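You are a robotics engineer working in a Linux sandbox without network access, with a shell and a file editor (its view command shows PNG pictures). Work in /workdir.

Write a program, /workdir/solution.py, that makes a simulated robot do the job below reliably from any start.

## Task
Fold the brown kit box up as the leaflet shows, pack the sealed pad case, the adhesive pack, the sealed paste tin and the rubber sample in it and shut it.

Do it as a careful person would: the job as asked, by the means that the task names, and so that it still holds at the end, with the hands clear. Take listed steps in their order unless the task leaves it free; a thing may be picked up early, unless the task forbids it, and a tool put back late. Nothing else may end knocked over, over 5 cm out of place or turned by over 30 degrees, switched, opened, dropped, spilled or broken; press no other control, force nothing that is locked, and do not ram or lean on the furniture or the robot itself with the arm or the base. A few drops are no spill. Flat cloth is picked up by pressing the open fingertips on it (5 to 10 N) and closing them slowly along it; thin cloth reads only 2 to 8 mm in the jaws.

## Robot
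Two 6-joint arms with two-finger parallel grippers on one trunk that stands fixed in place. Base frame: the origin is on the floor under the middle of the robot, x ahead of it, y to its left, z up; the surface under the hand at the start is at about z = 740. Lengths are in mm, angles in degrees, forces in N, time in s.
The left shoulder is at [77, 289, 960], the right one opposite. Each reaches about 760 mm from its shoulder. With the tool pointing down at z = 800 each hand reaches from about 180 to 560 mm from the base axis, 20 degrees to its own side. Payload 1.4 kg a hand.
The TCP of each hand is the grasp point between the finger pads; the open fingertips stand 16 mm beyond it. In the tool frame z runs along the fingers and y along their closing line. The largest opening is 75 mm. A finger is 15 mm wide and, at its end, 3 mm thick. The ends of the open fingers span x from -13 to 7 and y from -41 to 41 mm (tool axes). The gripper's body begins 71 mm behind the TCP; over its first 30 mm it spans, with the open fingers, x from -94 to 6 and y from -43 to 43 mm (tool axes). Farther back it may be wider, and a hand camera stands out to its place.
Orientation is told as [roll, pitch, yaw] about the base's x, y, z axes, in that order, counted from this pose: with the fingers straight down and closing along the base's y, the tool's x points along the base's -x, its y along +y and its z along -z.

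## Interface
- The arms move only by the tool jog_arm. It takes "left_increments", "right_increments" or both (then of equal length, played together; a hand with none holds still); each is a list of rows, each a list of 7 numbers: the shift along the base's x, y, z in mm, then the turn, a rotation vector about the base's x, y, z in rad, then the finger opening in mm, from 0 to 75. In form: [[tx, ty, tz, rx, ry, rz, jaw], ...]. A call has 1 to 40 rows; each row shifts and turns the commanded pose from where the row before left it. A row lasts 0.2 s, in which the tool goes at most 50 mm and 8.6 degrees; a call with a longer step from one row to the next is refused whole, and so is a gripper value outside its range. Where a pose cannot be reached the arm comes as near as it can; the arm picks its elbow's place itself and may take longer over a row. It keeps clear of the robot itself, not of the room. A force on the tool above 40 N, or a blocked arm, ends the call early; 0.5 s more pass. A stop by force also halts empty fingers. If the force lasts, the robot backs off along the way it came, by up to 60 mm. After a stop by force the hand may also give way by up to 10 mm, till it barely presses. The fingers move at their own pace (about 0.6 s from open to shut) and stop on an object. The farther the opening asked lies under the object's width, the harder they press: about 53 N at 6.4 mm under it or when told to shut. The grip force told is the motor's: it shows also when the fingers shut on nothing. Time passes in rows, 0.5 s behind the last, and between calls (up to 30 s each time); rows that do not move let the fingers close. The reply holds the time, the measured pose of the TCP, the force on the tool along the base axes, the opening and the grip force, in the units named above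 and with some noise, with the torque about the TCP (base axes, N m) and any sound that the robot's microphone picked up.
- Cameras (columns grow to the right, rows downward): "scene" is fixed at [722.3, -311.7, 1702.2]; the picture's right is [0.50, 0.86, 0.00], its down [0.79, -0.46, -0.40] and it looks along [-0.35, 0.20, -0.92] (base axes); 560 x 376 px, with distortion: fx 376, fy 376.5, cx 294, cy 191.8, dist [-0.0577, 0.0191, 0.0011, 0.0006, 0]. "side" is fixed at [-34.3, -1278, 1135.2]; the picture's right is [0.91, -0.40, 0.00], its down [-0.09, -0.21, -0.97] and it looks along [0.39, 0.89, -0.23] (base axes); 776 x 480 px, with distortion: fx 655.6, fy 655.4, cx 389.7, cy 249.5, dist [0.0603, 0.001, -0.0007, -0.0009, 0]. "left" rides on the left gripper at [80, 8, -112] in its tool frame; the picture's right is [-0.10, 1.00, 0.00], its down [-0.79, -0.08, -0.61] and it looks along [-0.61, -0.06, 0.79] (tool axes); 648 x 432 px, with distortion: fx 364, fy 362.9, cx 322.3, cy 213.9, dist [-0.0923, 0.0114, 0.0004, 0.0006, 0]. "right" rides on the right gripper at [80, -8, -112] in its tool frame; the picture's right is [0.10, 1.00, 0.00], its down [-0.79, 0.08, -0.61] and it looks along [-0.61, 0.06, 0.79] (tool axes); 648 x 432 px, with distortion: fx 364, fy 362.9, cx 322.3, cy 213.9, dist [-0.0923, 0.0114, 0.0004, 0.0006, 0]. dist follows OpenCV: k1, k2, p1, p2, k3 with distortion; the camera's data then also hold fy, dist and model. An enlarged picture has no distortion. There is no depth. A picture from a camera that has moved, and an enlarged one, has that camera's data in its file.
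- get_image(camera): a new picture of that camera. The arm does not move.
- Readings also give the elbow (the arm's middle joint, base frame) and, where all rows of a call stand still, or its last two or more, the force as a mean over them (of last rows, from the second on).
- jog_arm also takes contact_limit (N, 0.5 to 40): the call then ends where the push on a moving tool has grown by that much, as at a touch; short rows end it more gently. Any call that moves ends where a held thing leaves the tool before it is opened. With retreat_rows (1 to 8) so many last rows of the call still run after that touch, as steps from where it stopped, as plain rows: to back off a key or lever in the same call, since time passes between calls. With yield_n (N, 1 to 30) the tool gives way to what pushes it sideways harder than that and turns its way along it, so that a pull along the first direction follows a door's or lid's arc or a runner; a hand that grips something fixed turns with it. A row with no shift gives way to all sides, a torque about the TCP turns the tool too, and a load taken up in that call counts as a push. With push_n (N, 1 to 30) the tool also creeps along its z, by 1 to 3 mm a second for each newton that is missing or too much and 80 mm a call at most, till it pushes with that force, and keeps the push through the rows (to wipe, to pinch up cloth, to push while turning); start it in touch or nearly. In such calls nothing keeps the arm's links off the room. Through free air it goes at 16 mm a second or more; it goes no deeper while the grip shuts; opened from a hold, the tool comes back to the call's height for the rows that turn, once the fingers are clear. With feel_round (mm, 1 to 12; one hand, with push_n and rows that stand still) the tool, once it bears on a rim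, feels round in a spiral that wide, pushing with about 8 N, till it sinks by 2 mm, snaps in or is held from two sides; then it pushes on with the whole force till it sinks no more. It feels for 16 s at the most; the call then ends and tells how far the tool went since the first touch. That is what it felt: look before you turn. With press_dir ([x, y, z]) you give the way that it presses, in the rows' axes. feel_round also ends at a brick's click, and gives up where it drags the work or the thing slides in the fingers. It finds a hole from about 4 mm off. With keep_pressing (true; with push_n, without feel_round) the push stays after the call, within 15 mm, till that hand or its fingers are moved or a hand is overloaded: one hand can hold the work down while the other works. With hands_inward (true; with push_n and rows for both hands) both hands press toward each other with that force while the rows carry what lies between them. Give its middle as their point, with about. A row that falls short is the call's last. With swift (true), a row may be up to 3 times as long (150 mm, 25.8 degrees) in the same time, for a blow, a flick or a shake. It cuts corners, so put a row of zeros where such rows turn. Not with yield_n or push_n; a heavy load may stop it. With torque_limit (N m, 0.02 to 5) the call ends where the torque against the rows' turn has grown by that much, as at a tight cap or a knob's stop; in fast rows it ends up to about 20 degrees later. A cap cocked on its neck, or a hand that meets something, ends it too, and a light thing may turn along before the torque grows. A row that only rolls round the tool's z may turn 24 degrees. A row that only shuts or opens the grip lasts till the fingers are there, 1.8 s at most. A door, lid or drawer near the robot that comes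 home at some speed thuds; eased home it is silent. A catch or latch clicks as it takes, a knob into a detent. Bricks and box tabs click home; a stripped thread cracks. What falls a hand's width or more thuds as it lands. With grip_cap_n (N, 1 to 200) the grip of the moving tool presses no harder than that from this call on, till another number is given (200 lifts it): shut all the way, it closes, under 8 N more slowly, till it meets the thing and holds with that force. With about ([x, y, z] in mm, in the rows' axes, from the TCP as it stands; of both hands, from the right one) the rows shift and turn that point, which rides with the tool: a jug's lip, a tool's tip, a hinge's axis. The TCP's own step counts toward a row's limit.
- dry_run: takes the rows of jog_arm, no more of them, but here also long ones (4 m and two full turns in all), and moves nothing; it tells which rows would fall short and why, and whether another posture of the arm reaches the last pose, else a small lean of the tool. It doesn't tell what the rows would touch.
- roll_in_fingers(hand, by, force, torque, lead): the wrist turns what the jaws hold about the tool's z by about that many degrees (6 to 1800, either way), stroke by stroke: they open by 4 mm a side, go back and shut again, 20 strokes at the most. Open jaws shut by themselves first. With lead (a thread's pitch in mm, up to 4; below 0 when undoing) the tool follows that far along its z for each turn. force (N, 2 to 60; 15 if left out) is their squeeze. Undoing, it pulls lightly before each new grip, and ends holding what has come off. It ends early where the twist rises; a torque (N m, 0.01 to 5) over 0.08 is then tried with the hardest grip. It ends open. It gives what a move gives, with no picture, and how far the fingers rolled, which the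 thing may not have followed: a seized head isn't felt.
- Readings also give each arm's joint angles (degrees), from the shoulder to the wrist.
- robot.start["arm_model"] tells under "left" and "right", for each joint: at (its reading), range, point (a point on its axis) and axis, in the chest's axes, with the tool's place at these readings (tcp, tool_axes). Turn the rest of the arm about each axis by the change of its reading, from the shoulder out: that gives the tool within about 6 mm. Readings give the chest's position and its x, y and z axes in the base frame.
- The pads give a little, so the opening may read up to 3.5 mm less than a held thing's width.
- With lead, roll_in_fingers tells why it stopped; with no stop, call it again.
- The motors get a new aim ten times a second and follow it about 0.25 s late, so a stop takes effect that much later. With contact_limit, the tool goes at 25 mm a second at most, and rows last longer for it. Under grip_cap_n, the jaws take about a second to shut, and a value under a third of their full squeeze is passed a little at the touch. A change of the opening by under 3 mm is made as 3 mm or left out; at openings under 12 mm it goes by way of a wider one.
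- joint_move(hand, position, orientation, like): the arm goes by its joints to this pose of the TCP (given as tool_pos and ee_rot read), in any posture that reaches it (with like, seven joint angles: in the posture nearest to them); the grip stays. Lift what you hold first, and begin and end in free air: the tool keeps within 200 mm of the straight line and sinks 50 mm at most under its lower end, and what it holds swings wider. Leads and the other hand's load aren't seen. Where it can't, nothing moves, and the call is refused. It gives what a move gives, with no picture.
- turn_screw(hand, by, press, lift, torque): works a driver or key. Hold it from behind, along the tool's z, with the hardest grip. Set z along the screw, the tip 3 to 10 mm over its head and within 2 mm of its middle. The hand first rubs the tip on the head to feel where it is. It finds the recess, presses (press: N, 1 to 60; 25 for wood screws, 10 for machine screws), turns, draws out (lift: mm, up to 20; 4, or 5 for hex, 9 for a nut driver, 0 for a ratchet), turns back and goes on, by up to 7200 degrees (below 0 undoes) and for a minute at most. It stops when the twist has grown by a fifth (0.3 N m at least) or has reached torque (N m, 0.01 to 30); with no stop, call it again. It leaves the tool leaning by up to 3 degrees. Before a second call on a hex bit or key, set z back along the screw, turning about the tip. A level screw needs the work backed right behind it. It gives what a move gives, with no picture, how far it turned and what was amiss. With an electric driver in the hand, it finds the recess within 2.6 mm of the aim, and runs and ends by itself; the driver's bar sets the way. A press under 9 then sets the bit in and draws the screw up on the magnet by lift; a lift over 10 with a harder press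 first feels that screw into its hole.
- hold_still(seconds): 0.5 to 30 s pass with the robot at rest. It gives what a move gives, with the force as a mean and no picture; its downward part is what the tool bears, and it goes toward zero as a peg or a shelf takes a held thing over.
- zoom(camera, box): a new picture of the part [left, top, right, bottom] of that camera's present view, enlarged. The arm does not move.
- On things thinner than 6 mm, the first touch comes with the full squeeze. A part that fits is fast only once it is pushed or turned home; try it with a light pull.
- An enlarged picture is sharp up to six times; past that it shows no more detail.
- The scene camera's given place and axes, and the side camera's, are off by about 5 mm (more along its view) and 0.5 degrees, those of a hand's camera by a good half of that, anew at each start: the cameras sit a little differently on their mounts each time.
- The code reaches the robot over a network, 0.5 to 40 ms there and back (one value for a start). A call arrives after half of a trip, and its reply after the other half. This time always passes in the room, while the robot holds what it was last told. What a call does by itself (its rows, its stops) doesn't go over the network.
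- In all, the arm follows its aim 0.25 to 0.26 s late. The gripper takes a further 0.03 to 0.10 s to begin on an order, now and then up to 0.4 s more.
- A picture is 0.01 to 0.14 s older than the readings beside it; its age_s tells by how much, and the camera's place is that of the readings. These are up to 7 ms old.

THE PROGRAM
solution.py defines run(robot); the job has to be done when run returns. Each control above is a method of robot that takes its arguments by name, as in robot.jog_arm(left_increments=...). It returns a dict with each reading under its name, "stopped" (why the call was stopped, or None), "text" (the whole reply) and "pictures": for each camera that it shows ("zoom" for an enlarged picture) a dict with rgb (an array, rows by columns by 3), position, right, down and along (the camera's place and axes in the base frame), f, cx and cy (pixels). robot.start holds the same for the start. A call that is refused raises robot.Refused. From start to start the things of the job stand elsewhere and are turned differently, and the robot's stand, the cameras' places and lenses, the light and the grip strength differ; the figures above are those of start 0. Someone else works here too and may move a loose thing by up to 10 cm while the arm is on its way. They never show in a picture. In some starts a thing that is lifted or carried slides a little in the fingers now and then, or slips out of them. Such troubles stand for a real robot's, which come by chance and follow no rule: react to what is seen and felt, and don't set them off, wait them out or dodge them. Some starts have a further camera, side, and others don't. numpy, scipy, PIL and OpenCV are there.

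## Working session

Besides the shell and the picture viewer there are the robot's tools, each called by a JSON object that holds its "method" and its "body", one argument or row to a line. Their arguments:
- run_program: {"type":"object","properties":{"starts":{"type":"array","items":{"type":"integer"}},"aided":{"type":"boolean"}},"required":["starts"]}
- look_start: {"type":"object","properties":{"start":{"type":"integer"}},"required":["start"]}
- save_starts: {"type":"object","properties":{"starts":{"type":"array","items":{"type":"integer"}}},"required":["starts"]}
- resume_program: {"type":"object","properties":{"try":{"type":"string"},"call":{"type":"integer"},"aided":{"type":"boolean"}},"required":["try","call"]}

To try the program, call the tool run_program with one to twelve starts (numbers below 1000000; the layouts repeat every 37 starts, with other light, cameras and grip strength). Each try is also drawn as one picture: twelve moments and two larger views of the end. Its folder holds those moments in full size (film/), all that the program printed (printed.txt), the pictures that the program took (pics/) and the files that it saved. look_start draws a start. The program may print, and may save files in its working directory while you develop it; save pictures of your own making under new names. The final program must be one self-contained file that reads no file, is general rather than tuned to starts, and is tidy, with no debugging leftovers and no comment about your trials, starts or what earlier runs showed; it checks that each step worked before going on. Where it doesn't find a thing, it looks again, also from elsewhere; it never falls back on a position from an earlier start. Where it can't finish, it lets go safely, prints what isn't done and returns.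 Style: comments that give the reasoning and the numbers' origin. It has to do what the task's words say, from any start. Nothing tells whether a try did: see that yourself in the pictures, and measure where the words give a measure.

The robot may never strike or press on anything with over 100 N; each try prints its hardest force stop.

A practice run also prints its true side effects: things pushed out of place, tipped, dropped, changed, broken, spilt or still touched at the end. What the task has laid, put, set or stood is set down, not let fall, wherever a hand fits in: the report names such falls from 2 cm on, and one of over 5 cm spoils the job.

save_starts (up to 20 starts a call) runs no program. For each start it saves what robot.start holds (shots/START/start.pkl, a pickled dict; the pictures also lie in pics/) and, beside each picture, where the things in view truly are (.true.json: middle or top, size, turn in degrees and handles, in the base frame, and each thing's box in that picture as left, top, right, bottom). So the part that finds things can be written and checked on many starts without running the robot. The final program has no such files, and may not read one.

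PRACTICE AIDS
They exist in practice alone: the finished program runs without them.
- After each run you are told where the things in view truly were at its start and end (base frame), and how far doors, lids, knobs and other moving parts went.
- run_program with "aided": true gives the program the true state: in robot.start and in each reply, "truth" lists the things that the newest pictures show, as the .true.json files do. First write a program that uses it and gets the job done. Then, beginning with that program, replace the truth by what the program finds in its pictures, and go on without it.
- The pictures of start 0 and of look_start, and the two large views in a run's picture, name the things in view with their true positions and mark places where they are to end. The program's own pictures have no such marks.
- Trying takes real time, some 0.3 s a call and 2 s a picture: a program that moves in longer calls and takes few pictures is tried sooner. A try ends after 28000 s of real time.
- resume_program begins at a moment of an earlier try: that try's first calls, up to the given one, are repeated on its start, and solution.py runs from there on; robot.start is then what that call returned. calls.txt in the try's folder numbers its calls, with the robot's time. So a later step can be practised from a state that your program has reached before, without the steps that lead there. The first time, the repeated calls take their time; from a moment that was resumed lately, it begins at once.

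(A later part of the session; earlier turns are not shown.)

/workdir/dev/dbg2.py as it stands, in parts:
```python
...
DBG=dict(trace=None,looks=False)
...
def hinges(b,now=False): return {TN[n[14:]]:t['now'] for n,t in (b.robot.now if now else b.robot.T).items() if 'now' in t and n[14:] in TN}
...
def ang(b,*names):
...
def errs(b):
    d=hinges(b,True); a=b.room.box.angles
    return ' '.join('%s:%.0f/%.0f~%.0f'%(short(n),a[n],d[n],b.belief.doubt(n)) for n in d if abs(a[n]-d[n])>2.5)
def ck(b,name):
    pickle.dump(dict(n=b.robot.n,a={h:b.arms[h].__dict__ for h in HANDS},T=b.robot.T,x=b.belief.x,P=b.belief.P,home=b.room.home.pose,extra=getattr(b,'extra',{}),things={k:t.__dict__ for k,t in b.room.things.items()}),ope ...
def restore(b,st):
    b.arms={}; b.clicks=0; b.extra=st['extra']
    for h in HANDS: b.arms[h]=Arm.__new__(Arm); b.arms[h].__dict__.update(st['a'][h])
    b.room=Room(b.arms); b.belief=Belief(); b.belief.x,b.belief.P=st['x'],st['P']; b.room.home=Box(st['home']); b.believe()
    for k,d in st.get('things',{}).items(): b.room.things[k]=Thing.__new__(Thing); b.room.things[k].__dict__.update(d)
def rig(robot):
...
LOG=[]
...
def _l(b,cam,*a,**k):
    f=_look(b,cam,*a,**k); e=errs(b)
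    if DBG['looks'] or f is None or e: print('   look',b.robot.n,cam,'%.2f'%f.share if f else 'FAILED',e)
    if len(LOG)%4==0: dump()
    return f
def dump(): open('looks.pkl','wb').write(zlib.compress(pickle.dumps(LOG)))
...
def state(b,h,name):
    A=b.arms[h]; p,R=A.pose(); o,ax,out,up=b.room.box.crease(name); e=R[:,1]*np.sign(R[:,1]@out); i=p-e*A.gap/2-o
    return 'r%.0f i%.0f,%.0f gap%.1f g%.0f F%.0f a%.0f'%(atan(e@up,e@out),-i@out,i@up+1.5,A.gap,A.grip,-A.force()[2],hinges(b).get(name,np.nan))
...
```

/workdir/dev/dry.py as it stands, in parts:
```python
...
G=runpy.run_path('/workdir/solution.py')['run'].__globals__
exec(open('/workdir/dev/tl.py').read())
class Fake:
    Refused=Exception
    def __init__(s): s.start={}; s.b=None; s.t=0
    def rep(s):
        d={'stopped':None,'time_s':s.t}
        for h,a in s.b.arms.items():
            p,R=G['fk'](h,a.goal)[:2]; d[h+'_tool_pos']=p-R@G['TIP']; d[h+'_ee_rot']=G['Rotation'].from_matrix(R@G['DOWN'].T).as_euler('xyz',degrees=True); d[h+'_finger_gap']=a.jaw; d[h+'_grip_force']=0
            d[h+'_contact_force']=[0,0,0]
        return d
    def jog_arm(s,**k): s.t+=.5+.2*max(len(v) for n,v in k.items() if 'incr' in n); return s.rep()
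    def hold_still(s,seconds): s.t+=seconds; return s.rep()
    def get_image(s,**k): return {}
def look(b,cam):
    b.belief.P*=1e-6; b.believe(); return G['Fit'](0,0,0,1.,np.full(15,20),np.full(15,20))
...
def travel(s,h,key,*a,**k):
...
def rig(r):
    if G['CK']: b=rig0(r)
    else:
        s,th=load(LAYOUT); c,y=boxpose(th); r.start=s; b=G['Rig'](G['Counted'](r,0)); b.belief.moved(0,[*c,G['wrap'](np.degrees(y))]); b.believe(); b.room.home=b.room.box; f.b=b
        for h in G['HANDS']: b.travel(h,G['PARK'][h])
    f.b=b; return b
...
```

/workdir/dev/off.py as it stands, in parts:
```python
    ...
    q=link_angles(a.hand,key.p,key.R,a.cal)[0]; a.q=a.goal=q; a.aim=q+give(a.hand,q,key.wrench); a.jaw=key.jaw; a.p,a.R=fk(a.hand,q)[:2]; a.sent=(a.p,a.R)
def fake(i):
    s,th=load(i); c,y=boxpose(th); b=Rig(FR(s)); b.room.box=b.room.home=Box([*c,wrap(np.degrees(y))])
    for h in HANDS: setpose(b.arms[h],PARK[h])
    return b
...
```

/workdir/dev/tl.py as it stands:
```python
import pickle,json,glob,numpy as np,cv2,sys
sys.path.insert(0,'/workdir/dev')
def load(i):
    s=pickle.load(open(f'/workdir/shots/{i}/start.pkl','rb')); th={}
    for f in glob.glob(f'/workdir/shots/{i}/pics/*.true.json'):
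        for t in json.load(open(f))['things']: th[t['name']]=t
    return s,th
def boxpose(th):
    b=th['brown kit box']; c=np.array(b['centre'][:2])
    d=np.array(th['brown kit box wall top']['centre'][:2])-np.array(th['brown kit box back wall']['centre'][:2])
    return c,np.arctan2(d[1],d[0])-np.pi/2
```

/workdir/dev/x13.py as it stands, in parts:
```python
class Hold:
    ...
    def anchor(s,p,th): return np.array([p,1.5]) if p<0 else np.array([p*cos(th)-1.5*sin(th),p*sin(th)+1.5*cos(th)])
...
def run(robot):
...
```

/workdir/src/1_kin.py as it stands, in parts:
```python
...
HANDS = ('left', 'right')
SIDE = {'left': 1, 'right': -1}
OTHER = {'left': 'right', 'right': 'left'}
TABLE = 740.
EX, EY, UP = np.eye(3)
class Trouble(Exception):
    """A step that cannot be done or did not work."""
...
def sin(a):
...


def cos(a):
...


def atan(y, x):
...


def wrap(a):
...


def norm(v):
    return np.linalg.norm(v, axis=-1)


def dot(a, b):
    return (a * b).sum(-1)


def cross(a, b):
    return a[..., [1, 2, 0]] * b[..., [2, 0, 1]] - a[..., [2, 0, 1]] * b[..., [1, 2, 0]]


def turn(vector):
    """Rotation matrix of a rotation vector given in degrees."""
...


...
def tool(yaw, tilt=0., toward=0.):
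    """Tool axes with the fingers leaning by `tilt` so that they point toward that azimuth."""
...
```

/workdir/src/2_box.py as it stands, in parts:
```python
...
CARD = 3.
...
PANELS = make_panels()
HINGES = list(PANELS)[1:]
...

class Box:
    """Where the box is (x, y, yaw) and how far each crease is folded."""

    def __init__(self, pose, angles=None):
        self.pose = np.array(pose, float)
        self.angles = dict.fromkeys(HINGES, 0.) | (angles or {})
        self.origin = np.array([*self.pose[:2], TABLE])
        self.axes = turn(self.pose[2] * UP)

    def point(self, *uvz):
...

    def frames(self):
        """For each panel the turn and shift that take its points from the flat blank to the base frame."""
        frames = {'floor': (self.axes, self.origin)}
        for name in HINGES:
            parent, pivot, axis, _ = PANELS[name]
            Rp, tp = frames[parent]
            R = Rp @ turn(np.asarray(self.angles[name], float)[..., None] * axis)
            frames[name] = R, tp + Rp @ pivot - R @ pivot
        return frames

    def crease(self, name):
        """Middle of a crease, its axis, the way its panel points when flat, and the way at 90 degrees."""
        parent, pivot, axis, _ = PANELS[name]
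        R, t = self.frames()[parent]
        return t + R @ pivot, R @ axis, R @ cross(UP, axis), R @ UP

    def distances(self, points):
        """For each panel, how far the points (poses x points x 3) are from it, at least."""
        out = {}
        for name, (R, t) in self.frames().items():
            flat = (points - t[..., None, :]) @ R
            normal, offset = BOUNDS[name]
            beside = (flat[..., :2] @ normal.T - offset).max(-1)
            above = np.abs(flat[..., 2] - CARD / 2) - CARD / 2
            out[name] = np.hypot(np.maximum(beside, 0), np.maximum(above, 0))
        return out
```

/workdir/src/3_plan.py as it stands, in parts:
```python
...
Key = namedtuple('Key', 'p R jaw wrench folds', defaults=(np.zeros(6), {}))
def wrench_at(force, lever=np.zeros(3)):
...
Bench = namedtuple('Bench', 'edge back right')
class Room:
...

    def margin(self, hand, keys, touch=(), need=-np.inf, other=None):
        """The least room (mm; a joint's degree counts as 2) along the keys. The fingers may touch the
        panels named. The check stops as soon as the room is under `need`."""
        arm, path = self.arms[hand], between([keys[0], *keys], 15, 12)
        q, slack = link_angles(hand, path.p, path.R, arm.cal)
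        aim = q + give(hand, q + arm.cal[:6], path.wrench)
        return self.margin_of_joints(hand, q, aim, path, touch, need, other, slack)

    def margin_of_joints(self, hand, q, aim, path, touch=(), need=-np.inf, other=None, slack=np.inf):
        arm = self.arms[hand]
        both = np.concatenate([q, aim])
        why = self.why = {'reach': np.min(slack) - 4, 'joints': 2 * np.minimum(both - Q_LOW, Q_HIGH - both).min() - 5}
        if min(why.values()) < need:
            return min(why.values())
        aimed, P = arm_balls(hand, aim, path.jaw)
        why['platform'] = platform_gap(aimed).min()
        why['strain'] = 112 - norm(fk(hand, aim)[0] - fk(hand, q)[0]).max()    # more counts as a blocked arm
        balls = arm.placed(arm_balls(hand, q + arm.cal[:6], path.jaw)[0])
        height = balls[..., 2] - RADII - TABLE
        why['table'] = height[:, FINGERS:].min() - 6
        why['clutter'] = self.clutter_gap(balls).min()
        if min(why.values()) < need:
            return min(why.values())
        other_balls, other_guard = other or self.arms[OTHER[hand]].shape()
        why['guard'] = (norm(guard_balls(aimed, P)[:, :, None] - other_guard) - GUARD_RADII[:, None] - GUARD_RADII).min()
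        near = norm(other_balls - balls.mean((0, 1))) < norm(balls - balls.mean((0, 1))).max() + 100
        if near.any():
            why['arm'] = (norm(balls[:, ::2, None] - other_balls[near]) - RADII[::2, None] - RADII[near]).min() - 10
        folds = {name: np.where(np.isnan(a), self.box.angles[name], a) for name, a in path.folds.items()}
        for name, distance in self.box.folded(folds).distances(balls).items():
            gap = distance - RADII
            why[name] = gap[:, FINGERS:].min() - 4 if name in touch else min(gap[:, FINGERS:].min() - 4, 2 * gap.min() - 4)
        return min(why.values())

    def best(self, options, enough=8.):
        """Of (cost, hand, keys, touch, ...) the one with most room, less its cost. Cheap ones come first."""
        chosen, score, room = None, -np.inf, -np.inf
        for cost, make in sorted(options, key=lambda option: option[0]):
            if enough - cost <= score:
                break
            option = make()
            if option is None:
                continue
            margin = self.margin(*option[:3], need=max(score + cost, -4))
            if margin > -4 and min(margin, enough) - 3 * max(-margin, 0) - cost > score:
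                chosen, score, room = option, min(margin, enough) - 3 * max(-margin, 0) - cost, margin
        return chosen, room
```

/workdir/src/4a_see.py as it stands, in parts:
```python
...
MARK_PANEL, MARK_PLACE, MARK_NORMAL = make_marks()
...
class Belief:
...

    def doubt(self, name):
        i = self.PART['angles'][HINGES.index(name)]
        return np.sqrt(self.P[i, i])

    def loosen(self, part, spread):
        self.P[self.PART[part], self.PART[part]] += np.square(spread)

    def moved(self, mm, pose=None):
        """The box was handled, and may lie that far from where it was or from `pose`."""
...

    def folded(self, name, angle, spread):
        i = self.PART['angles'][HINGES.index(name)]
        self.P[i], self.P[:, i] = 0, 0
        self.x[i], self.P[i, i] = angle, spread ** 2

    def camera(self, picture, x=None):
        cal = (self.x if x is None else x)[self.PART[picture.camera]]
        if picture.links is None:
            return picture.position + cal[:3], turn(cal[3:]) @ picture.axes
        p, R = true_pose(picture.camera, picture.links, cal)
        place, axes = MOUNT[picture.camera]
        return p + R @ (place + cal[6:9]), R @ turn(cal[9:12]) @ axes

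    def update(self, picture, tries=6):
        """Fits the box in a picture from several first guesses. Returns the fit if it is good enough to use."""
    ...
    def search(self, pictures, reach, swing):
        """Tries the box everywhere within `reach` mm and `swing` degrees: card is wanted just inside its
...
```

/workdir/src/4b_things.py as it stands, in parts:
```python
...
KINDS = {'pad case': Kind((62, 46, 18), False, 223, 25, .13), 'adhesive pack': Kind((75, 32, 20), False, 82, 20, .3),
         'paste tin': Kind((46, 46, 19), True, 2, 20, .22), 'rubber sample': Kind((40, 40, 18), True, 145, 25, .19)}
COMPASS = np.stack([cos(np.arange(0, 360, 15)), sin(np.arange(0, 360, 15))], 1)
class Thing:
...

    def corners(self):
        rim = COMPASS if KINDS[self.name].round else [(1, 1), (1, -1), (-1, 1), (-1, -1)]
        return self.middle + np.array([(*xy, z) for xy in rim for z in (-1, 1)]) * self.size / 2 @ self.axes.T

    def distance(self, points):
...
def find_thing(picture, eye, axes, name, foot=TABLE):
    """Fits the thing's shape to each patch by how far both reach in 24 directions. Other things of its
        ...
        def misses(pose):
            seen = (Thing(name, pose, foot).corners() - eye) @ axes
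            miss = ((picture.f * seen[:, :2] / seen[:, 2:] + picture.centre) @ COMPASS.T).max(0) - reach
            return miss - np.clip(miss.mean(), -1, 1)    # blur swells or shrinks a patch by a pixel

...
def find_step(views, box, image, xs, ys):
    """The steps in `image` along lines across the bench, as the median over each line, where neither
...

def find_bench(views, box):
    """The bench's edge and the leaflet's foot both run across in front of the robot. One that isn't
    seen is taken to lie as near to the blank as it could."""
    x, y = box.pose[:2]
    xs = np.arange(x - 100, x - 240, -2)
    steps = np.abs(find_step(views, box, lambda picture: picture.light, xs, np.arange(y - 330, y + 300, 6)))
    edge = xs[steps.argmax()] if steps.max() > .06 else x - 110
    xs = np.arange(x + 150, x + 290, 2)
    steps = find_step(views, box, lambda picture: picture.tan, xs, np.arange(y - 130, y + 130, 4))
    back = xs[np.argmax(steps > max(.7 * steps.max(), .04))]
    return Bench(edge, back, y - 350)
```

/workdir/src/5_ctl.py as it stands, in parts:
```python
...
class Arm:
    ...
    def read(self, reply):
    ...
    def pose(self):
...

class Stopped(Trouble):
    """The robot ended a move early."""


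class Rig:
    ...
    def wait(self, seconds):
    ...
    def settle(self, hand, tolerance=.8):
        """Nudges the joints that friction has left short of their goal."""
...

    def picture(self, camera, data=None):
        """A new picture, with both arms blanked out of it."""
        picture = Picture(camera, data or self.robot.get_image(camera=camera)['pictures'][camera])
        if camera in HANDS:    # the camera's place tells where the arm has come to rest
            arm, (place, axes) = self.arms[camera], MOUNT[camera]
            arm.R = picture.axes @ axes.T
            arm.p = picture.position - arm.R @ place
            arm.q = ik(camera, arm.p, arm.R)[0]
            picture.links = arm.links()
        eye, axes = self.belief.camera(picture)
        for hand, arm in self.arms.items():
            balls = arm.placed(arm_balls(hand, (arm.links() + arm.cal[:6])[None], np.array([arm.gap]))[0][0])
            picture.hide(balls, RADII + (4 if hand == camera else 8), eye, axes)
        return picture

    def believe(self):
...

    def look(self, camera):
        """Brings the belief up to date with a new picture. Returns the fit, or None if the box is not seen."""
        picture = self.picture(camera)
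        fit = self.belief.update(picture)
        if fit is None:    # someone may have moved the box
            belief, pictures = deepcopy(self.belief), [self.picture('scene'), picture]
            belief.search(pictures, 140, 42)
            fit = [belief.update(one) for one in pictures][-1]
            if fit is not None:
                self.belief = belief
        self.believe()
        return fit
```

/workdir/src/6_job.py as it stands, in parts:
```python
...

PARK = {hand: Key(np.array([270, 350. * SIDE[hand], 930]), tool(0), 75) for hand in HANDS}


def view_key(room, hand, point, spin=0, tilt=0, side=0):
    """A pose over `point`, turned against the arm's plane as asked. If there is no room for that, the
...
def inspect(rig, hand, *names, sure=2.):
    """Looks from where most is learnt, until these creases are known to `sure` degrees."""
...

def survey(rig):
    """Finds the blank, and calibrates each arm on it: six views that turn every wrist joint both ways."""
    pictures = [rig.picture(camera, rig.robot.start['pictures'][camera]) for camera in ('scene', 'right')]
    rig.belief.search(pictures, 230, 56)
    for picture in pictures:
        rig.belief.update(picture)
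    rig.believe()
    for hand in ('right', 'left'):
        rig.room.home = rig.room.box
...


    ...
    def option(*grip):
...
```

```bash
cd /workdir; python3 - <<'E'
import re
def sub(f,a,b,n=1):
    s=open(f).read(); assert a in s,(f,a); open(f,'w').write(s.replace(a,b,n))
def cut(f,a,b,new):
    s=open(f).read(); i=s.index(a); j=s.index(b,i) if b else len(s); open(f,'w').write(s[:i]+new+s[j:])
cut('src/4b_things.py','def find_bench',None,'''def find_bench(views, box):
    """The bench's edge shows as a step in brightness, and the leaflet's foot, 347 mm behind it, as one
    in colour. Both run across in front of the robot."""
    x, y = box.pose[:2]
    xs = np.arange(x - 215, x - 90, 2)
    edge = np.abs(find_step(views, box, lambda picture: picture.light, xs, np.arange(y - 330, y + 300, 6)))
    foot = find_step(views, box, lambda picture: picture.tan, xs + 347, np.arange(y - 130, y + 130, 4))
    edge = xs[(np.sqrt(edge) + 2 * np.sqrt(foot.clip(0))).argmax()]
    return Bench(edge, edge + 347, y - 350)
''')
sub('src/2_box.py','''class Box:
''','''def shared(name, angle=0.):
    """The creases that a fold of this panel turns: the inner wall hangs on two, 7 mm apart."""
    return {'top': angle / 2, 'inner': angle / 2} if name == 'inner' else {name: angle}


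class Box:
''')
sub('src/2_box.py','''    def frames(self):''','''    def bend(self, name):
        return sum(self.angles[crease] for crease in shared(name))

    def frames(self):''')
cut('src/2_box.py','    def crease(self','    def distances','''    def crease(self, name):
        """Middle of a crease, and its axis."""
        parent, pivot, axis, _ = PANELS[name]
        R, t = self.frames()[parent]
        return t + R @ pivot, R @ axis

''')
cut('src/4a_see.py','    def doubt(self','    def loosen','''    def creases(self, name):
        return self.PART['angles'][[HINGES.index(crease) for crease in shared(name)]]

    def doubt(self, name):
        return np.sqrt(self.P[np.ix_(self.creases(name), self.creases(name))].sum())

''')
cut('src/4a_see.py','    def folded(self','    def camera','''    def folded(self, name, angle, spread):
        i = self.creases(name)
        self.P[i], self.P[:, i] = 0, 0
        self.x[i], self.P[np.ix_(i, i)] = angle / len(i), (spread / len(i)) ** 2

''')
sub('src/3_plan.py','def margin(self, hand, keys, touch=(), need=-np.inf, other=None):','def margin(self, hand, keys, touch=(), need=-np.inf, other=None, box=None):')
sub('src/3_plan.py','return self.margin_of_joints(hand, q, aim, path, touch, need, other, slack)','return self.margin_of_joints(hand, q, aim, path, touch, need, other, box, slack)')
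sub('src/3_plan.py','''other=None, slack=np.inf):
        arm = self.arms[hand]''','''other=None, box=None, slack=np.inf):
        arm, box = self.arms[hand], box or self.box''')
sub('src/3_plan.py',"np.where(np.isnan(a), self.box.angles[name], a)","np.where(np.isnan(a), box.angles[name], a)")
sub('src/3_plan.py',"self.box.folded(folds)","box.folded(folds)")
cut('src/3_plan.py','    def best(self',None,'''    def nearest_place(self, wanted):
        """The pose nearest to the wanted one in which the box stands on the bench and clear of the rest.
        The lid may overhang a little less than the floor, since its crease has to bear a finger."""
        frames = Box([0, 0, 0], self.box.angles).frames()
        flat = {name: np.c_[panel.outline, np.zeros(len(panel.outline))] for name, panel in PANELS.items()}
        rims = np.concatenate([MARK_PLACE[MARK_PANEL == i][::2] @ R.T + t for i, (R, t) in enumerate(frames.values())])
        feet = np.concatenate([flat[name] @ frames[name][0].T + frames[name][1] for name in ('floor', 'lid')])
        shifts = np.array([(x, y, 0) for x in np.arange(-200, 200, 5) for y in np.arange(-200, 20, 5)]) + [*wanted[:2], 0]
        best = np.inf, None
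        for yaw in wanted[2] + np.arange(-15, 16, 5):
            rim, foot = rims @ turn(yaw * UP).T, feet @ turn(yaw * UP).T
            short = np.max([rim[:, 0].max() + shifts[:, 0] + 14 - self.bench.back,
                            self.bench.edge + 6 - foot[:, 0].min() - shifts[:, 0],
                            self.bench.right - rim[:, 1].min() - shifts[:, 1]], 0).clip(0)
            for thing in self.things.values():
                near = rim[rim[:, 1] > rim[:, 1].max() - 130] * [1, 1, 0] + thing.middle[2] * UP
                short = np.maximum(short, 12 - thing.distance(shifts[:, None] + near).min(1))
            cost = norm((shifts[:, :2] - wanted[:2]) * [1, .5]) + 3 * abs(yaw - wanted[2]) + 20 * short
            if cost.min() < best[0]:
                best = cost.min(), np.array([*shifts[cost.argmin(), :2], yaw])
        return best[1]


def best(options, margin_of, enough=8.):
    """Of (cost, choice) the choice with most room less its cost, and that room. Room beyond `enough`
    is no gain; the model is a little stout, so 4 mm less than none will do."""
    chosen, score, room = None, -np.inf, -np.inf
    for cost, choice in sorted(options, key=lambda option: option[0]):
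        if enough - cost <= score:
            break
        margin = margin_of(choice, max(min(score + cost, (score + cost) / 4), -4))
        if margin > -4 and min(margin, 4 * margin, enough) - cost > score:
            chosen, score, room = choice, min(margin, 4 * margin, enough) - cost, margin
    return chosen, room
''')
sub('src/5_ctl.py','''    def look(self, camera):
        """Brings the belief up to date with a new picture. Returns the fit, or None if the box is not seen."""
        picture = self.picture(camera)
''','''    def look(self, camera, picture=None):
        """Brings the belief up to date with a new picture. Returns the fit, or None if the box is not seen."""
        picture = picture or self.picture(camera)
''')
cut('src/6_job.py','def survey',None,'''def spot(rig, picture, names=KINDS):
    """Notes where the things in this picture lie, and returns their names."""
    found = {name: find_thing(picture, *rig.belief.camera(picture), name) for name in names}
    found = {name: thing for name, thing in found.items() if thing is not None}
    rig.room.things.update(found)
    return set(found)


def survey(rig):
    """Finds the blank, and calibrates each arm on it: six views that turn every wrist joint both ways."""
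    room, belief = rig.room, rig.belief
    pictures = [rig.picture(camera, rig.robot.start['pictures'][camera]) for camera in ('scene', 'right')]
    belief.search(pictures, 230, 56)
    for picture in pictures:
        belief.update(picture)
    rig.believe()
    room.bench = find_bench([(picture, *belief.camera(picture)) for picture in pictures], room.box)
    for hand in ('right', 'left'):
        rig.park(OTHER[hand])
        seen = 0
        for spin, tilt, side, v, z in ((0, 0, 0, 0, 150), (70, 20, 60, 20, 130), (30, 30, 0, -20, 120),
                                       (-30, 25, -70, 0, 130), (-75, 15, -40, 20, 110), (0, 20, 80, 30, 100)):
            key = view_key(room, hand, room.box.point(-50, v + 20 * SIDE[hand], z), spin, tilt, side)
            if key is not None:
                rig.travel(hand, key, 2)
                pictures.append(rig.picture(hand))
                seen += rig.look(hand, pictures[-1]) is not None
        if seen < 4:
            raise Trouble(f'the {hand} camera did not find the blank')
    rig.travel('left', view_key(room, 'left', room.box.origin + [-60, 270, 200]), 1)
    close = spot(rig, rig.picture('left'))
    rig.park('left')
    pictures.append(rig.picture('scene'))
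    rig.look('scene', pictures[-1])
    spot(rig, pictures[-1], set(KINDS) - close)
    room.bench = room.bench._replace(**dict(zip(('edge', 'back'), find_bench(
        [(picture, *rig.belief.camera(picture)) for picture in pictures], room.box))))
''')
sub('src/6_job.py',"PARK = {hand: Key(np.array([270, 350. * SIDE[hand], 930]), tool(0), 75) for hand in HANDS}\n\n\n","")
sub('src/5_ctl.py','class Stopped(Trouble):',"PARK = {hand: Key(np.array([270, 350. * SIDE[hand], 930]), tool(0), 75) for hand in HANDS}\n\n\nclass Stopped(Trouble):")
sub('src/5_ctl.py','''    def picture(self''','''    def park(self, hand):
        if norm(self.arms[hand].key().p - PARK[hand].p) > 30:
            self.travel(hand, PARK[hand])

    def escape(self, hand, jaw=75):
        """After a move that went wrong: opens and draws back, from wherever the hand stands."""
        for _ in range(3):
            p, R = self.arms[hand].key()[:2]
            try:
                self.move(hand, [Key(p, R, jaw)], rest=2, grip_cap_n=200)
                self.move(hand, [Key(p + (TABLE + 95 - p[2]).clip(10) * (UP - R[:, 2]) / (1 - R[2, 2]), R, jaw)])
                return
            except Stopped:
                continue

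    def picture(self''')
E
cat > src/7_pinch.py <<'E'


# ---------------------------------------------------------------- folding with one hand
# A crease keeps about 0.56 of what it was bent beyond 11 degrees, and a few degrees more if it is held
# there. So each panel is lifted a little, then stood up, and then bent far past the upright.

DEPTH = {'near': 52.8, 'far': 52.8, 'near wing': 44.8, 'far wing': 44.8, 'flap': 45., 'inner': 50.4}
SPAN = {'near': (-60, 60), 'far': (-60, 60), 'flap': (-55, 55), 'inner': (-45, 45),
        'near wing': (-30, 30), 'far wing': (-30, 30)}
PRESS = 19.    # as much as the arm gives at full stretch without counting as blocked
LEVEL = -3.    # this roll puts the outer fingertip on the bench while the inner one is on the card


def spring_back(angle):
    return .56 * max(angle - 11, 0)


def crease_moment(angle):
    """What a crease as long as a side wall's asks for: 3 N mm for each degree that it would spring back."""
    return 3 * (angle - spring_back(angle))


class Pinch:
    """The right hand astride a crease. Places are (outward, up) from the crease. The inner fingertip,
    the anchor, pins the card; a roll of the hand lifts the outer one."""

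    inset, press, clearance = 7., PRESS, 11.
    rolls = 40, 34, 28, 22

    def __init__(self, box, name, along, flip, roll):
        origin, self.axis = box.crease(name)
        self.origin = (origin + along * self.axis) * [1, 1, 0] + (TABLE + CARD / 2) * UP
        self.out = cross(UP, self.axis)
        self.name, self.flip, self.roll = name, flip, roll
        self.depth, self.start = DEPTH[name], max(box.bend(name), 0)
        self.touch = name, PANELS[name].parent, 'floor', 'front', name + ' front ear', name + ' back ear'

    def span(self, roll, inset, angle):
        """The opening at which the outer finger just touches the panel."""
        if angle - roll <= 90:
            return inset * cos(roll) + self.depth * cos(angle - roll) + CARD / 2 * (sin(angle - roll) - sin(roll))
        return (inset * sin(angle) + CARD / 2 * (1 - cos(angle))) / sin(angle - roll)

    def key(self, roll, anchor, gap, angle, press=0., moment=0., jaw=None):
        """`press` bears on the anchor, and `moment` turns about it as the fold does."""
        closing = cos(roll) * self.out + sin(roll) * UP
        y, z = self.flip * closing, sin(roll) * self.out - cos(roll) * UP
        p = self.origin + anchor[0] * self.out + anchor[1] * UP + gap / 2 * closing
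        wrench = wrench_at(-press * UP, -gap / 2 * closing) + np.r_[0, 0, 0, moment * self.axis]
        return Key(p, np.stack([cross(y, z), y, z], 1), gap if jaw is None else jaw, wrench, shared(self.name, angle))

    def landing(self):
        """Hover, come close, touch and press. On a flat panel the outer fingertip takes a share of the
        push at first, so that it is sure to reach the bench."""
        wide = min(75, self.span(LEVEL, self.inset, self.start) + self.clearance)
        stages = ((25 + self.depth * sin(self.start), 0, 0), (4, 0, 0), (-2, 1, .5), (0, .6 * self.press, .3), (0, self.press, .12))
        return [self.key(LEVEL, (-self.inset, CARD / 2 + height), wide, self.start, press, -share * press * wide * (self.start < 20))
                for height, press, share in stages]

    def leaving(self, roll, inset, angle):
        return [self.key(turned, (-inset, CARD / 2 + height), 75, angle, press)
                for turned, height, press in ((roll, 0, 3), (roll / 2, 8, 0), (0, 22 + self.depth * sin(angle), 0))]

    def keys(self):
        return self.landing() + self.folding()


class Lift(Pinch):
    """The pad catches a flat panel's cut edge by only a millimetre, and creeps off it within seconds.
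    With the anchor right on the crease the opening stays the same, so the roll can be quick."""

    inset, squeeze = 3., 13

    def folding(self):
        gap = self.span(LEVEL, 0, self.start)
        return [self.key(roll, (0, CARD / 2), gap, self.start + roll - LEVEL, self.press,
                         2 * (roll - LEVEL) if roll > LEVEL else -.12 * self.press * gap, gap - 1.4)
                for roll in np.linspace(LEVEL, self.roll, 5)]

    def work(self, rig):
        arm, keys, mode = rig.arms['right'], self.folding(), MODE[0]
        if mode == 0:
            arm.jaw = keys[0].jaw
            rig.move('right', keys[:1], 3, rest=2)
        else:
            arm.jaw = 0
            rig.move('right', [keys[0]._replace(jaw=0)], 3, rest=5, grip_cap_n=self.squeeze)
            arm.jaw = 0 if mode == 1 else arm.gap - .8
            keys = [key._replace(jaw=arm.jaw) for key in keys]
        rig.belief.folded(self.name, max(self.start, 10), 7)
        rig.move('right', keys[1:], 14, rest=2, **({'grip_cap_n': 200} if mode == 2 else {}))
        rig.move('right', keys[2:3], 10)
        rig.move('right', self.leaving(self.roll / 2, 3, 18), grip_cap_n=200)


class Climb(Pinch):
    """Once the edge stands 10 mm high, it sticks on the outer pad as the fingers shut, and the inner
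    fingertip slides up the panel's face: the panel ends upright between the pads. Rolled further, it
    bends with the bench holding the rest of the blank down."""

    press = 10.

    def clamped(self, roll, height, press):
        angle = 90 + roll
        return self.key(roll, (height * cos(angle) - CARD / 2 * sin(angle), height * sin(angle) + CARD / 2 * cos(angle)),
                        CARD, angle, press, crease_moment(angle) * (press > 0) - press * height * sin(roll), 0)

    def folding(self, height=33.):
        return [self.clamped(roll, height, 3) for roll in np.linspace(0, self.roll, 4)]

    def work(self, rig):
        arm = rig.arms['right']
        rig.belief.folded(self.name, (self.start + 45) / 2, 20)
        arm.jaw = 0
        rig.move('right', [self.key(-2, (-1, CARD / 2), 24, self.start, self.press, jaw=0)], rest=2)
        for _ in range(2):    # the edge has carried the hand up, and does so further as the push eases
            height = (arm.pose()[0] - self.origin) @ UP
            rig.move('right', [self.clamped(-2, height, 3)], 8)
        if not 1 < arm.gap < 4:
            raise Stopped(f'the {self.name} panel was not caught')
        height = (arm.pose()[0] - self.origin) @ UP
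        rig.belief.folded(self.name, 50, 12)
        rig.move('right', self.folding(height), 8)
        rig.belief.folded(self.name, spring_back(90 + self.roll) + 4, 6)
        rig.wait(5)
        upright = self.clamped(0, height, 0)
        rig.move('right', [upright], 10)
        rig.move('right', [Key(upright.p + 12 * self.out, upright.R, 75)], 6, rest=1)
        rig.move('right', [Key(upright.p + 12 * self.out + (75 - height) * UP, upright.R, 75)])


class Flatten(Pinch):
    """The outer fingertip carries a standing panel over toward the anchor. It keeps to one spot on the
    panel, 12 mm or more under the edge; that spot and the anchor decide the roll."""

    def __init__(self, box, name, along, flip, roll):
        super().__init__(box, name, along, flip, roll)
        self.inset = min(54, 68 - self.depth * cos(self.start))
        self.radius = min(self.depth - 12, self.inset * sin(roll))
        self.goal = 138 if name in ('near', 'far') else 172    # a side wall's ears meet the blank at 135

    def folding(self):
        keys = []
        for angle in np.linspace(self.start - 8, self.goal, int((self.goal - self.start) / 9) + 2):
            roll = atan(self.radius * sin(angle), self.inset + self.radius * cos(angle))
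            moment = min(crease_moment(angle), 3 * max(angle - self.start, 0)) * (1 + self.inset * cos(angle) / self.radius)
            keys.append(self.key(roll, (-self.inset, CARD / 2), min(75, self.span(roll, self.inset, angle)),
                                 max(angle, self.start), self.press, moment))
        return keys

    def work(self, rig):
        keys, hoped = self.folding(), spring_back(self.goal) + 8
        rig.belief.folded(self.name, (self.start + hoped) / 2, 20)
        rig.move('right', [key for key in keys for _ in range(2)], 8)
        rig.wait(10)
        rig.belief.folded(self.name, hoped - 4, 12)
        rig.move('right', keys[::-1][:len(keys) * 3 // 4], 8)
        rig.move('right', self.leaving(self.roll * .6, self.inset, hoped))


def plan_pinch(room, kind, name):
    def margin_of(grip, need):
        pinch = kind(room.box, name, *grip)
        return room.margin('right', pinch.keys(), pinch.touch, need)

    grips = product((0, *SPAN[name]), (1, -1), kind.rolls)
    return best([((kind.rolls[0] - grip[2]) / 2 + abs(grip[0]) / 50, grip) for grip in grips], margin_of)


def pinch(rig, kind, name, grip):
    """One pinch. A last look from right above takes out what is left of the arm's error there."""
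    planned = rig.room.box
    rig.travel('right', kind(planned, name, *grip).landing()[0], 1)
    if rig.look('right') and norm(rig.room.box.crease(name)[0] - planned.crease(name)[0]) < 15:
        action = kind(rig.room.box, name, *grip)
        try:
            rig.move('right', action.landing()[1:2], rest=1)
            rig.settle('right')
            rig.move('right', action.landing()[2:], 4)
            action.work(rig)
        except Stopped as stop:
            print(stop)
            rig.escape('right')
            rig.belief.moved(8)
        rig.belief.moved(6)
    inspect(rig, 'right', name)


def shift(rig, wanted):
    """Takes the box by a standing wall and slides it to the free place nearest to the wanted one."""
    room, arm = rig.room, rig.arms['right']
    goal = room.nearest_place(np.array(wanted, float))
    if norm((goal - room.box.pose) * [1, 1, 4]) < 15:
        return False

    def keys_for(box, name, along, flip, lean):
        """Over the wall, astride it, and shut on it. A wall that leans out is pulled upright."""
        origin, axis = box.crease(name)
        out = cross(UP, axis)
        R = turn(lean * out) @ np.stack([-flip * axis, flip * out, -UP], 1)
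        p = origin + along * axis + 32 * UP
        return [Key(p + 12 * out + 45 * UP, R, 75), Key(p + 12 * out, R, 75), Key(p, R, 75), Key(p, R, 0)]

    def margin_of(grip, need):
        touch = grip[0], grip[0] + ' front ear', grip[0] + ' back ear', 'top', 'inner'
        return min(room.margin('right', keys_for(box, *grip), touch, need, box=box) for box in (room.box, Box(goal, room.box.angles)))

    walls = [name for name in ('near', 'far') if room.box.angles[name] > 50]
    grip, _ = best([(abs(grip[1]) / 50 + abs(grip[3]) / 5, grip)
                    for grip in product(walls, (0, -50, 50), (1, -1), (0, 20, -20))], margin_of)
    if grip is None:
        return False
    rig.travel('right', keys_for(room.box, *grip)[0], 1)
    planned = room.box
    if rig.look('right') and norm(room.box.origin - planned.origin) < 15:
        here, there = keys_for(room.box, *grip), keys_for(Box(goal), *grip)
        try:
            rig.move('right', here[1:2])
            rig.move('right', [here[2]._replace(jaw=50), here[3]._replace(jaw=25), here[3]], 4, rest=3, grip_cap_n=30)
            if 1 < arm.gap < 4:
                rig.belief.moved(norm(goal - planned.pose) / 3, (goal + planned.pose) / 2)
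                rig.move('right', there[3:], 6, rest=1)
                rig.belief.moved(0, goal)
            else:
                there = here
            rig.move('right', there[1:2], 6, rest=1, grip_cap_n=200)
            rig.move('right', there[:1])
        except Stopped as stop:
            print(stop)
            rig.escape('right')
        rig.belief.moved(8)
        rig.belief.folded(grip[0], planned.angles[grip[0]], 3)
    inspect(rig, 'right')
    return True


# Where the floor's middle is best for the right hand to work on each panel: the near ones need room
# before the platform, and the far ones must stay in reach.
WORK_X = {'near': 440, 'near wing': 440, 'far': 400, 'far wing': 410, 'flap': 420, 'inner': 410}


def raise_panel(rig, name, enough):
    """Pinches a panel, in whichever way its angle allows, until it stays at the angle wanted."""
    for _ in range(14):
        angle = rig.room.box.bend(name)
        if angle >= enough:
            return
        kind = Lift if angle < 12.5 else Climb if angle < 56 else Flatten
        grip, margin = plan_pinch(rig.room, kind, name)
        if (margin < 0 or grip[2] < 28) and shift(rig, [WORK_X[name], -60, 0]):
            grip, margin = plan_pinch(rig.room, kind, name)
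        if grip is None:
            raise Trouble(f'no room to fold the {name} panel')
        pinch(rig, kind, name, grip)
    raise Trouble(f'the {name} panel does not stay up')
E
python3 - <<'E'
s=open('/workdir/dev/dbg2.py').read()
s=s.replace("home=b.room.home.pose,","bench=tuple(b.room.bench),").replace("b.room.home=Box(st['home'])","b.room.bench=Bench(*st['bench'])")
s=s.replace("d=hinges(b,True); a=b.room.box.angles\n    return ' '.join('%s:%.0f/%.0f~%.0f'%(short(n),a[n],d[n],b.belief.doubt(n)) for n in d if abs(a[n]-d[n])>2.5)",
"d=hinges(b,True); a=b.room.box.bend; H=hinges(b); d.pop('top',0)\n    if 'inner' in d: d['inner']+=H.get('top',0)\n    return ' '.join('%s:%.0f/%.0f~%.0f'%(short(n),a(n),d[n],b.belief.doubt(n)) for n in d if abs(a(n)-d[n])>3.5 and abs(a(n)-d[n])>1.5*b.belief.doubt(n))")
s=s.replace("o,ax,out,up=b.room.box.crease(name);","o,ax=b.room.box.crease(name); out,up=cross(UP,ax),UP;")
s=s.replace("if len(LOG)%4==0: dump()","if len(LOG)%10==0: dump()")
s+='''
MODE=[0]
def bend(b,n): d=hinges(b); return sum(d.get(k,0) for k in shared(n))
_pinch,_shift=pinch,shift
def pinch(b,kind,name,grip):
    p0=b.room.box.pose; S=[]; t=DBG['trace']; mv=b.move
    def move(*a,**k):
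        try: mv(*a,**k)
        finally: A=b.arms['right']; S.append('%.0f/%.0f/%.0f'%(A.gap,A.grip,bend(b,name)))
    b.move=move
    try: _pinch(b,kind,name,grip)
    finally: del b.move; print(kind.__name__,short(name),*grip,'|',*S[2:-1],'=> %.0f'%bend(b,name),'d',*np.round(b.room.box.pose-p0).astype(int),'t%.0f'%b.robot.t)
def shift(b,w,*a):
    p0=b.room.box.pose; g=b.room.nearest_place(np.array(w,float)); r=_shift(b,w,*a)
    if r: print('shift',p0.round(),g,b.room.box.pose.round(),ang(b),'t%.0f'%b.robot.t)
    return r
'''
open('/workdir/dev/dbg2.py','w').write(s)
s=open('/workdir/dev/off.py').read()
s=s.replace("b.room.box=b.room.home=Box([*c,wrap(np.degrees(y))])","b.room.box=Box([*c,wrap(np.degrees(y))]); furnish(b,i,th)")
s=s.replace("def fake(i):","exec(open('/workdir/dev/furn.py').read())\ndef fake(i):")
open('/workdir/dev/off.py','w').write(s)
open('/workdir/dev/furn.py','w').write('''
def furnish(b,i,th,G=globals()):
    x,y=b.room.box.pose[:2]; e,k=pickle.load(open('/workdir/dev/bench.pkl','rb'))[i]; e=e if i==31 else k-347
    b.room.bench=G['Bench'](x+e,x+e+347,y-350)
    for n in G['KINDS']:
        T=th.get(n) or th.get('sealed '+n)
        if T: b.room.things[n]=G['Thing'](n,[*T['centre'][:2],T['yaw']])
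''')
s=open('/workdir/dev/dry.py').read()
s=s.replace("b.room.home=b.room.box;","furnish(b,LAYOUT,th,G);").replace("class Fake:","exec(open('/workdir/dev/furn.py').read())\nclass Fake:").replace("def look(b,cam):","def look(b,cam,*a):").replace("=a.jaw;","=a.jaw or 2.2;")
open('/workdir/dev/dry.py','w').write(s)
E
cat > /tmp/t.py <<'E'
exec(open('/workdir/dev/off.py').read())
MODE=[0]
for i in range(37):
    b=fake(i); R=b.room; r=''; t0=time.time(); B0=R.box
    def f(kind,n):
        g,m=plan_pinch(R,kind,n); return ' %s'%('--' if g is None else '%d%s'%(g[2],'!' if m<0 else ''))
    for n in ('far','near'):
        R.box=B0; r+=f(Lift,n); R.box=B0.folded({n:18}); r+=f(Climb,n)
        R.box=B0.folded({'near' if n=='far' else 'far':70}); R.box=Box(R.nearest_place(np.array([WORK_X[n],-60,0.])),R.box.angles); r+=' >'+f(Lift,n)+' |'
    up={'near':70,'far':70,**{k:80 for k in HINGES if 'ear' in k and ' ' in k and 'wing' not in k}}
    R.box=B0.folded(up); R.box=Box(R.nearest_place(np.array([410,-60,0.])),R.box.angles); r+=' %s'%R.box.pose+f(Lift,'inner')+' |'
    up.update({'near':90,'far':90,'front':90,'top':90,'inner':90})
    for n in ('near wing','far wing','flap'):
        R.box=B0.folded(up); R.box=Box(R.nearest_place(np.array([WORK_X[n],-60,0.])),R.box.angles); r+=f(Lift,n); R.box=R.box.folded({n:70}); r+=f(Flatten,n); up[n]=100
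    print(i,B0.pose.round(),r,R.box.pose,'%.0fs'%(time.time()-t0))
E
python3 /tmp/t.py
```

```text
Still running in the background as job /tmp/bash_jobs.1000/9747771ea248 (pid 5442).
```

```bash
cat /tmp/bash_jobs.1000/9747771ea248/stdout; cat /tmp/bash_jobs.1000/9747771ea248/stderr; kill -- -5442; cd /workdir; cat > /tmp/p.py <<'E'
exec(open('/workdir/dev/off.py').read())
import cProfile,pstats
b=fake(0); R=b.room
def go():
    plan_pinch(R,Lift,'far'); R.nearest_place(np.array([400,-60,0.]))
cProfile.run('go()','/tmp/pr'); pstats.Stats('/tmp/pr').sort_stats('tottime').print_stats(8)
E
python3 /tmp/p.py | tail -16 | cut -c1-150
```

```text
         40352 function calls in 3.395 seconds

   Ordered by: internal time
   List reduced from 165 to 8 due to restriction <8>

   ncalls  tottime  percall  cumtime  percall filename:lineno(function)
      940    1.454    0.002    1.454    0.002 {method 'reduce' of 'numpy.ufunc' objects}
       92    0.909    0.010    2.787    0.030 /workdir/src/4b_things.py:23(distance)
        1    0.366    0.366    3.181    3.181 /workdir/src/3_plan.py:133(nearest_place)
      852    0.020    0.000    0.020    0.000 /workdir/src/1_kin.py:51(cross)
       92    0.012    0.000    0.037    0.000 /workdir/src/1_kin.py:104(fk)
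```

```bash
cd /workdir; cat > dev/ed.py <<'E'
def sub(f,a,b,n=1):
    f='/workdir/'+f; s=open(f).read(); assert a in s,(f,a); open(f,'w').write(s.replace(a,b,n))
def cut(f,a,b,new):
    f='/workdir/'+f; s=open(f).read(); i=s.index(a); j=s.index(b,i) if b else len(s); open(f,'w').write(s[:i]+new+s[j:])
E
python3 - <<'E'
exec(open('/workdir/dev/ed.py').read())
cut('src/1_kin.py','def norm(v):','def cross','''def dot(a, b):
    return np.einsum('...i,...i->...', a, b)


def norm(v):
    return np.sqrt(dot(v, v))


''')
cut('src/3_plan.py','    def nearest_place','def best','''    def nearest_place(self, wanted):
        """The pose nearest to the wanted one in which floor and lid lie on the bench, and all of the
        card keeps 12 mm from the leaflet and from the things on its left."""
        frames = Box([0, 0, 0], self.box.angles).frames()
        rims = {name: MARK_PLACE[MARK_PANEL == i] @ R.T + t for i, (name, (R, t)) in enumerate(frames.items())}
        things = np.concatenate([thing.rim() for thing in self.things.values()] + [np.full((1, 3), 1e4)])
        xs, choices = wanted[0] + np.arange(-200, 200, 4), []
        for yaw in wanted[2] + np.arange(-15, 16, 5):
            rim = np.concatenate(list(rims.values()))[::2] @ turn(yaw * UP).T
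            feet = np.concatenate([rims['floor'], rims['lid']]) @ turn(yaw * UP).T
            apart = (things[:, None] - rim[rim[:, 1] > 0]).reshape(-1, 3)
            ys = np.array([apart[np.abs(apart[:, 0] - x) < 14, 1].min(initial=wanted[1] + 12) - 12 for x in xs])
            short = np.max([rim[:, 0].max() + xs + 12 - self.bench.back, self.bench.edge + 6 - feet[:, 0].min() - xs,
                            self.bench.right - rim[:, 1].min() - ys], 0).clip(0)
            cost = np.hypot(xs - wanted[0], (ys - wanted[1]) / 2) + 3 * abs(yaw - wanted[2]) + 20 * short
            choices.append((cost.min(), xs[cost.argmin()], ys[cost.argmin()], yaw))
        return np.array(min(choices)[1:])


''')
sub('src/4b_things.py','''    def corners(self):
        rim = COMPASS if KINDS[self.name].round else [(1, 1), (1, -1), (-1, 1), (-1, -1)]
        return self.middle + np.array([(*xy, z) for xy in rim for z in (-1, 1)]) * self.size / 2 @ self.axes.T
''','''    def rim(self, level=0.):
        """Points round its side: at the top for level 1, at the foot for -1."""
        rim = COMPASS if KINDS[self.name].round else COMPASS / np.abs(COMPASS).max(1, keepdims=True)
        return self.middle + np.c_[rim, np.full(len(rim), level)] * self.size / 2 @ self.axes.T
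''')
sub('src/4b_things.py','''            seen = (Thing(name, pose, foot).corners() - eye) @ axes''','''            thing = Thing(name, pose, foot)
            seen = (np.r_[thing.rim(1), thing.rim(-1)] - eye) @ axes''')
E
timeout 550 python3 -u /tmp/t.py
```

```text
0 [ 434. -173.    2.]  22 40 > 28 | 40 34 > 40 | [ 410.  -148.4    0. ] 22 | 40 34 22 28 40 40 [420. -60.   0.] 1s
1 [ 487. -228.   19.]  -- -- > -- | 34 28 > 40 | [ 450.  -153.4    0. ] 28! | 40 28 22 22 40 40 [448. -60.   0.] 1s
2 [ 380. -113.   11.]  22 40 > 28 | -- 40 > 40 | [410.  -97.4   0. ] 22 | 40 34 22 28 40 40 [420. -60.   0.] 1s
3 [410. -85.  -3.]  28 40 > 28 | 40 34 > 34 | [410. -60.   0.] -- | 40 34 22 28 -- 40 [420. -60.   0.] 1s
4 [ 342. -186.    9.]  34 40 > -- | -- -- > -- | [ 382.  -144.2    0. ] 28 | 40 40 -- 28 40 40 [ 420.  -113.9    0. ] 1s
5 [ 395. -190.  -15.]  34 40 > 22 | 40 40 > 40 | [ 410.  -166.8    0. ] 22 | 40 34 22 28 40 40 [420. -60.   0.] 1s
6 [435. -67. -14.]  -- -- > 28 | 40 34 > 34 | [410. -60.   0.] -- | 40 34 22 28 -- 40 [420. -60.   0.] 1s
7 [ 404. -225.  -10.]  28 40 > 28 | 40 40 > -- | [ 370.  -226.8    0. ] 22 | 40 34 22 28 40 40 [ 416.  -132.9    0. ] 1s
8 [ 367. -127.  -18.]  40 40 > -- | 40 40 > 40 | [ 402.  -112.9    0. ] 22 | 40 40 -- 28 40 40 [420. -60.   0.] 1s
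9 [ 427. -192.   13.]  22 40 > 22 | 40 34 > 40 | [ 406.  -184.1    0. ] 22 | 40 34 22 28 40 40 [420. -78.   0.] 1s
10 [ 435. -178.   -4.]  22 40 > 28 | 40 34 > 40 | [ 402.  -127.4    0. ] 22! | 40 34 22 28 40 40 [420. -60.   0.] 1s
11 [ 403. -174.  -35.]  40 40 > 22 | 40 40 > 40 | [ 410.  -164.5    0. ] 22 | 40 34 22 28 40 40 [420. -60.   0.] 1s
12 [446. -69.   4.]  -- -- > 28 | 34 28 > 34 | [410. -60.   0.] -- | 40 34 22 28 -- 40 [420. -60.   0.] 1s
13 [ 413. -274.    7.]  22 40 > 22 | 40 40 > 40 | [ 414.  -276.3  -15. ] 22 | 40 34 22 28 40 40 [ 420. -191.    0.] 1s
14 [442. -72.  -9.]  -- 40! > 28 | 40 28 > 34 | [410. -60.   0.] -- | 40 34 22 28 -- 40 [420. -60.   0.] 1s
15 [ 440. -104.   15.]  -- -- > 28 | 34 28 > 34 | [410.  -81.8   0. ] -- | 40 34 22 28 40 40 [420. -60.   0.] 1s
16 [ 397. -194.   -0.]  28 40 > 22 | 40! 40 > 40 | [ 410.  -178.8    0. ] 22 | 40 34 22 28 40 40 [420.  -70.5   0. ] 1s
17 [ 504. -156.   -3.]  -- -- > -- | 34 22 > 40 | [ 450.  -122.2    0. ] -- | 40 28 22 22 40 40 [452. -60.   0.] 1s
18 [349. -91.   9.]  28 40 > 28 | -- -- > -- | [346.  -74.4   0. ] 22! | 40 40 -- 28 -- 40 [420. -60.   0.] 1s
19 [ 460. -237.  -30.]  28 40 > -- | 40 34 > 34 | [ 510.  -199.4  -10. ] -- | 40 34 22 28 40 40 [ 408.  -138.4    0. ] 1s
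20 [ 418. -260.   -9.]  22 40 > 28 | 40 40 > 40 | [ 410.  -248.4    0. ] 22 | 40 28 22 28 40 40 [ 420. -144.    0.] 1s
21 [ 432. -239.  -10.]  22 40 > 22 | 40 40 > 40 | [ 410.  -214.6    0. ] 22 | 40 34 22 28 40 40 [ 420.  -105.9    0. ] 1s
22 [ 344. -228.   -1.]  34 40 > -- | -- -- > 40 | [ 406.  -188.2    0. ] 22 | 40 40 -- 28 40 40 [420.  -78.4   0. ] 1s
23 [ 490. -192.    2.]  -- -- > -- | 34 28 > 40 | [ 450.  -170.6    0. ] 28! | 40 28 22 22 40 40 [452.  -66.2   0. ] 1s
24 [401. -66. -16.]  40 40 > 28 | 40 40 > 34 | [410. -60.   0.] -- | 40 34 22 28 -- 40 [420. -60.   0.] 1s
25 [ 510. -188.  -32.]  -- -- > 22! | 34 28 > 22 | [ 554.  -189.8    0. ] -- | 40 28 22! 22 40 40 [452.  -90.4   0. ] 1s
26 [ 443. -145.   -6.]  -- 40! > 28 | 40 34 > 40 | [ 410. -131.    0.] 22 | 40 34 22 28 40 40 [420. -60.   0.] 1s
27 [ 498. -229.  -24.]  -- 40 > -- | 34 28 > 40 | [ 450.  -196.5    0. ] 22 | 40 28 22 22 40 40 [452.  -88.3   0. ] 1s
28 [410. -86.   4.]  22! 40 > 28 | 40 34 > 34 | [410.  -73.5   0. ] -- | 40 34 22 28 -- 40 [420. -60.   0.] 1s
29 [475. -53.   4.]  -- -- > 28 | 34 22 > 34 | [410. -60.   0.] -- | 40 34 22 28 -- -- [420. -60.   0.] 1s
30 [528. -64. -18.]  -- -- > -- | 22 -- > 34 | [430.  -85.1   0. ] -- | 40 28 22 22 -- 40 [452. -60.   0.] 1s
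31 [ 380. -146.   -4.]  34 40 > 28 | -- 34 > 40 | [ 410.  -157.2    0. ] 22 | 40 34 22 28 40 40 [420. -60.   0.] 1s
32 [ 421. -223.    3.]  22 40 > 22 | 40 34 > 40 | [ 406.  -205.2    0. ] 22 | 40 34 22 28 40 40 [ 420.  -104.2    0. ] 1s
33 [ 395. -208.  -20.]  40 40 > 28 | 40 40 > 40 | [ 374. -163.    0.] 22 | 40 34 22 28 40 40 [ 420.  -100.6    0. ] 1s
34 [ 414. -182.    0.]  22 40 > 22 | 40 40 > 40 | [ 410.  -176.9    0. ] 22 | 40 34 22 28 40 40 [420.  -72.3   0. ] 1s
35 [ 452. -202.  -18.]  22 40 > -- | 40 34 > 34 | [ 490.  -142.1    0. ] -- | 40 34 22 28 40 40 [ 420.  -113.4    0. ] 1s
36 [ 324. -185.   -5.]  40 40 > -- | -- -- > 40 | [ 402.  -152.1    0. ] 22 | 40 40 -- 28 40 40 [416. -60.   0.] 1s
```

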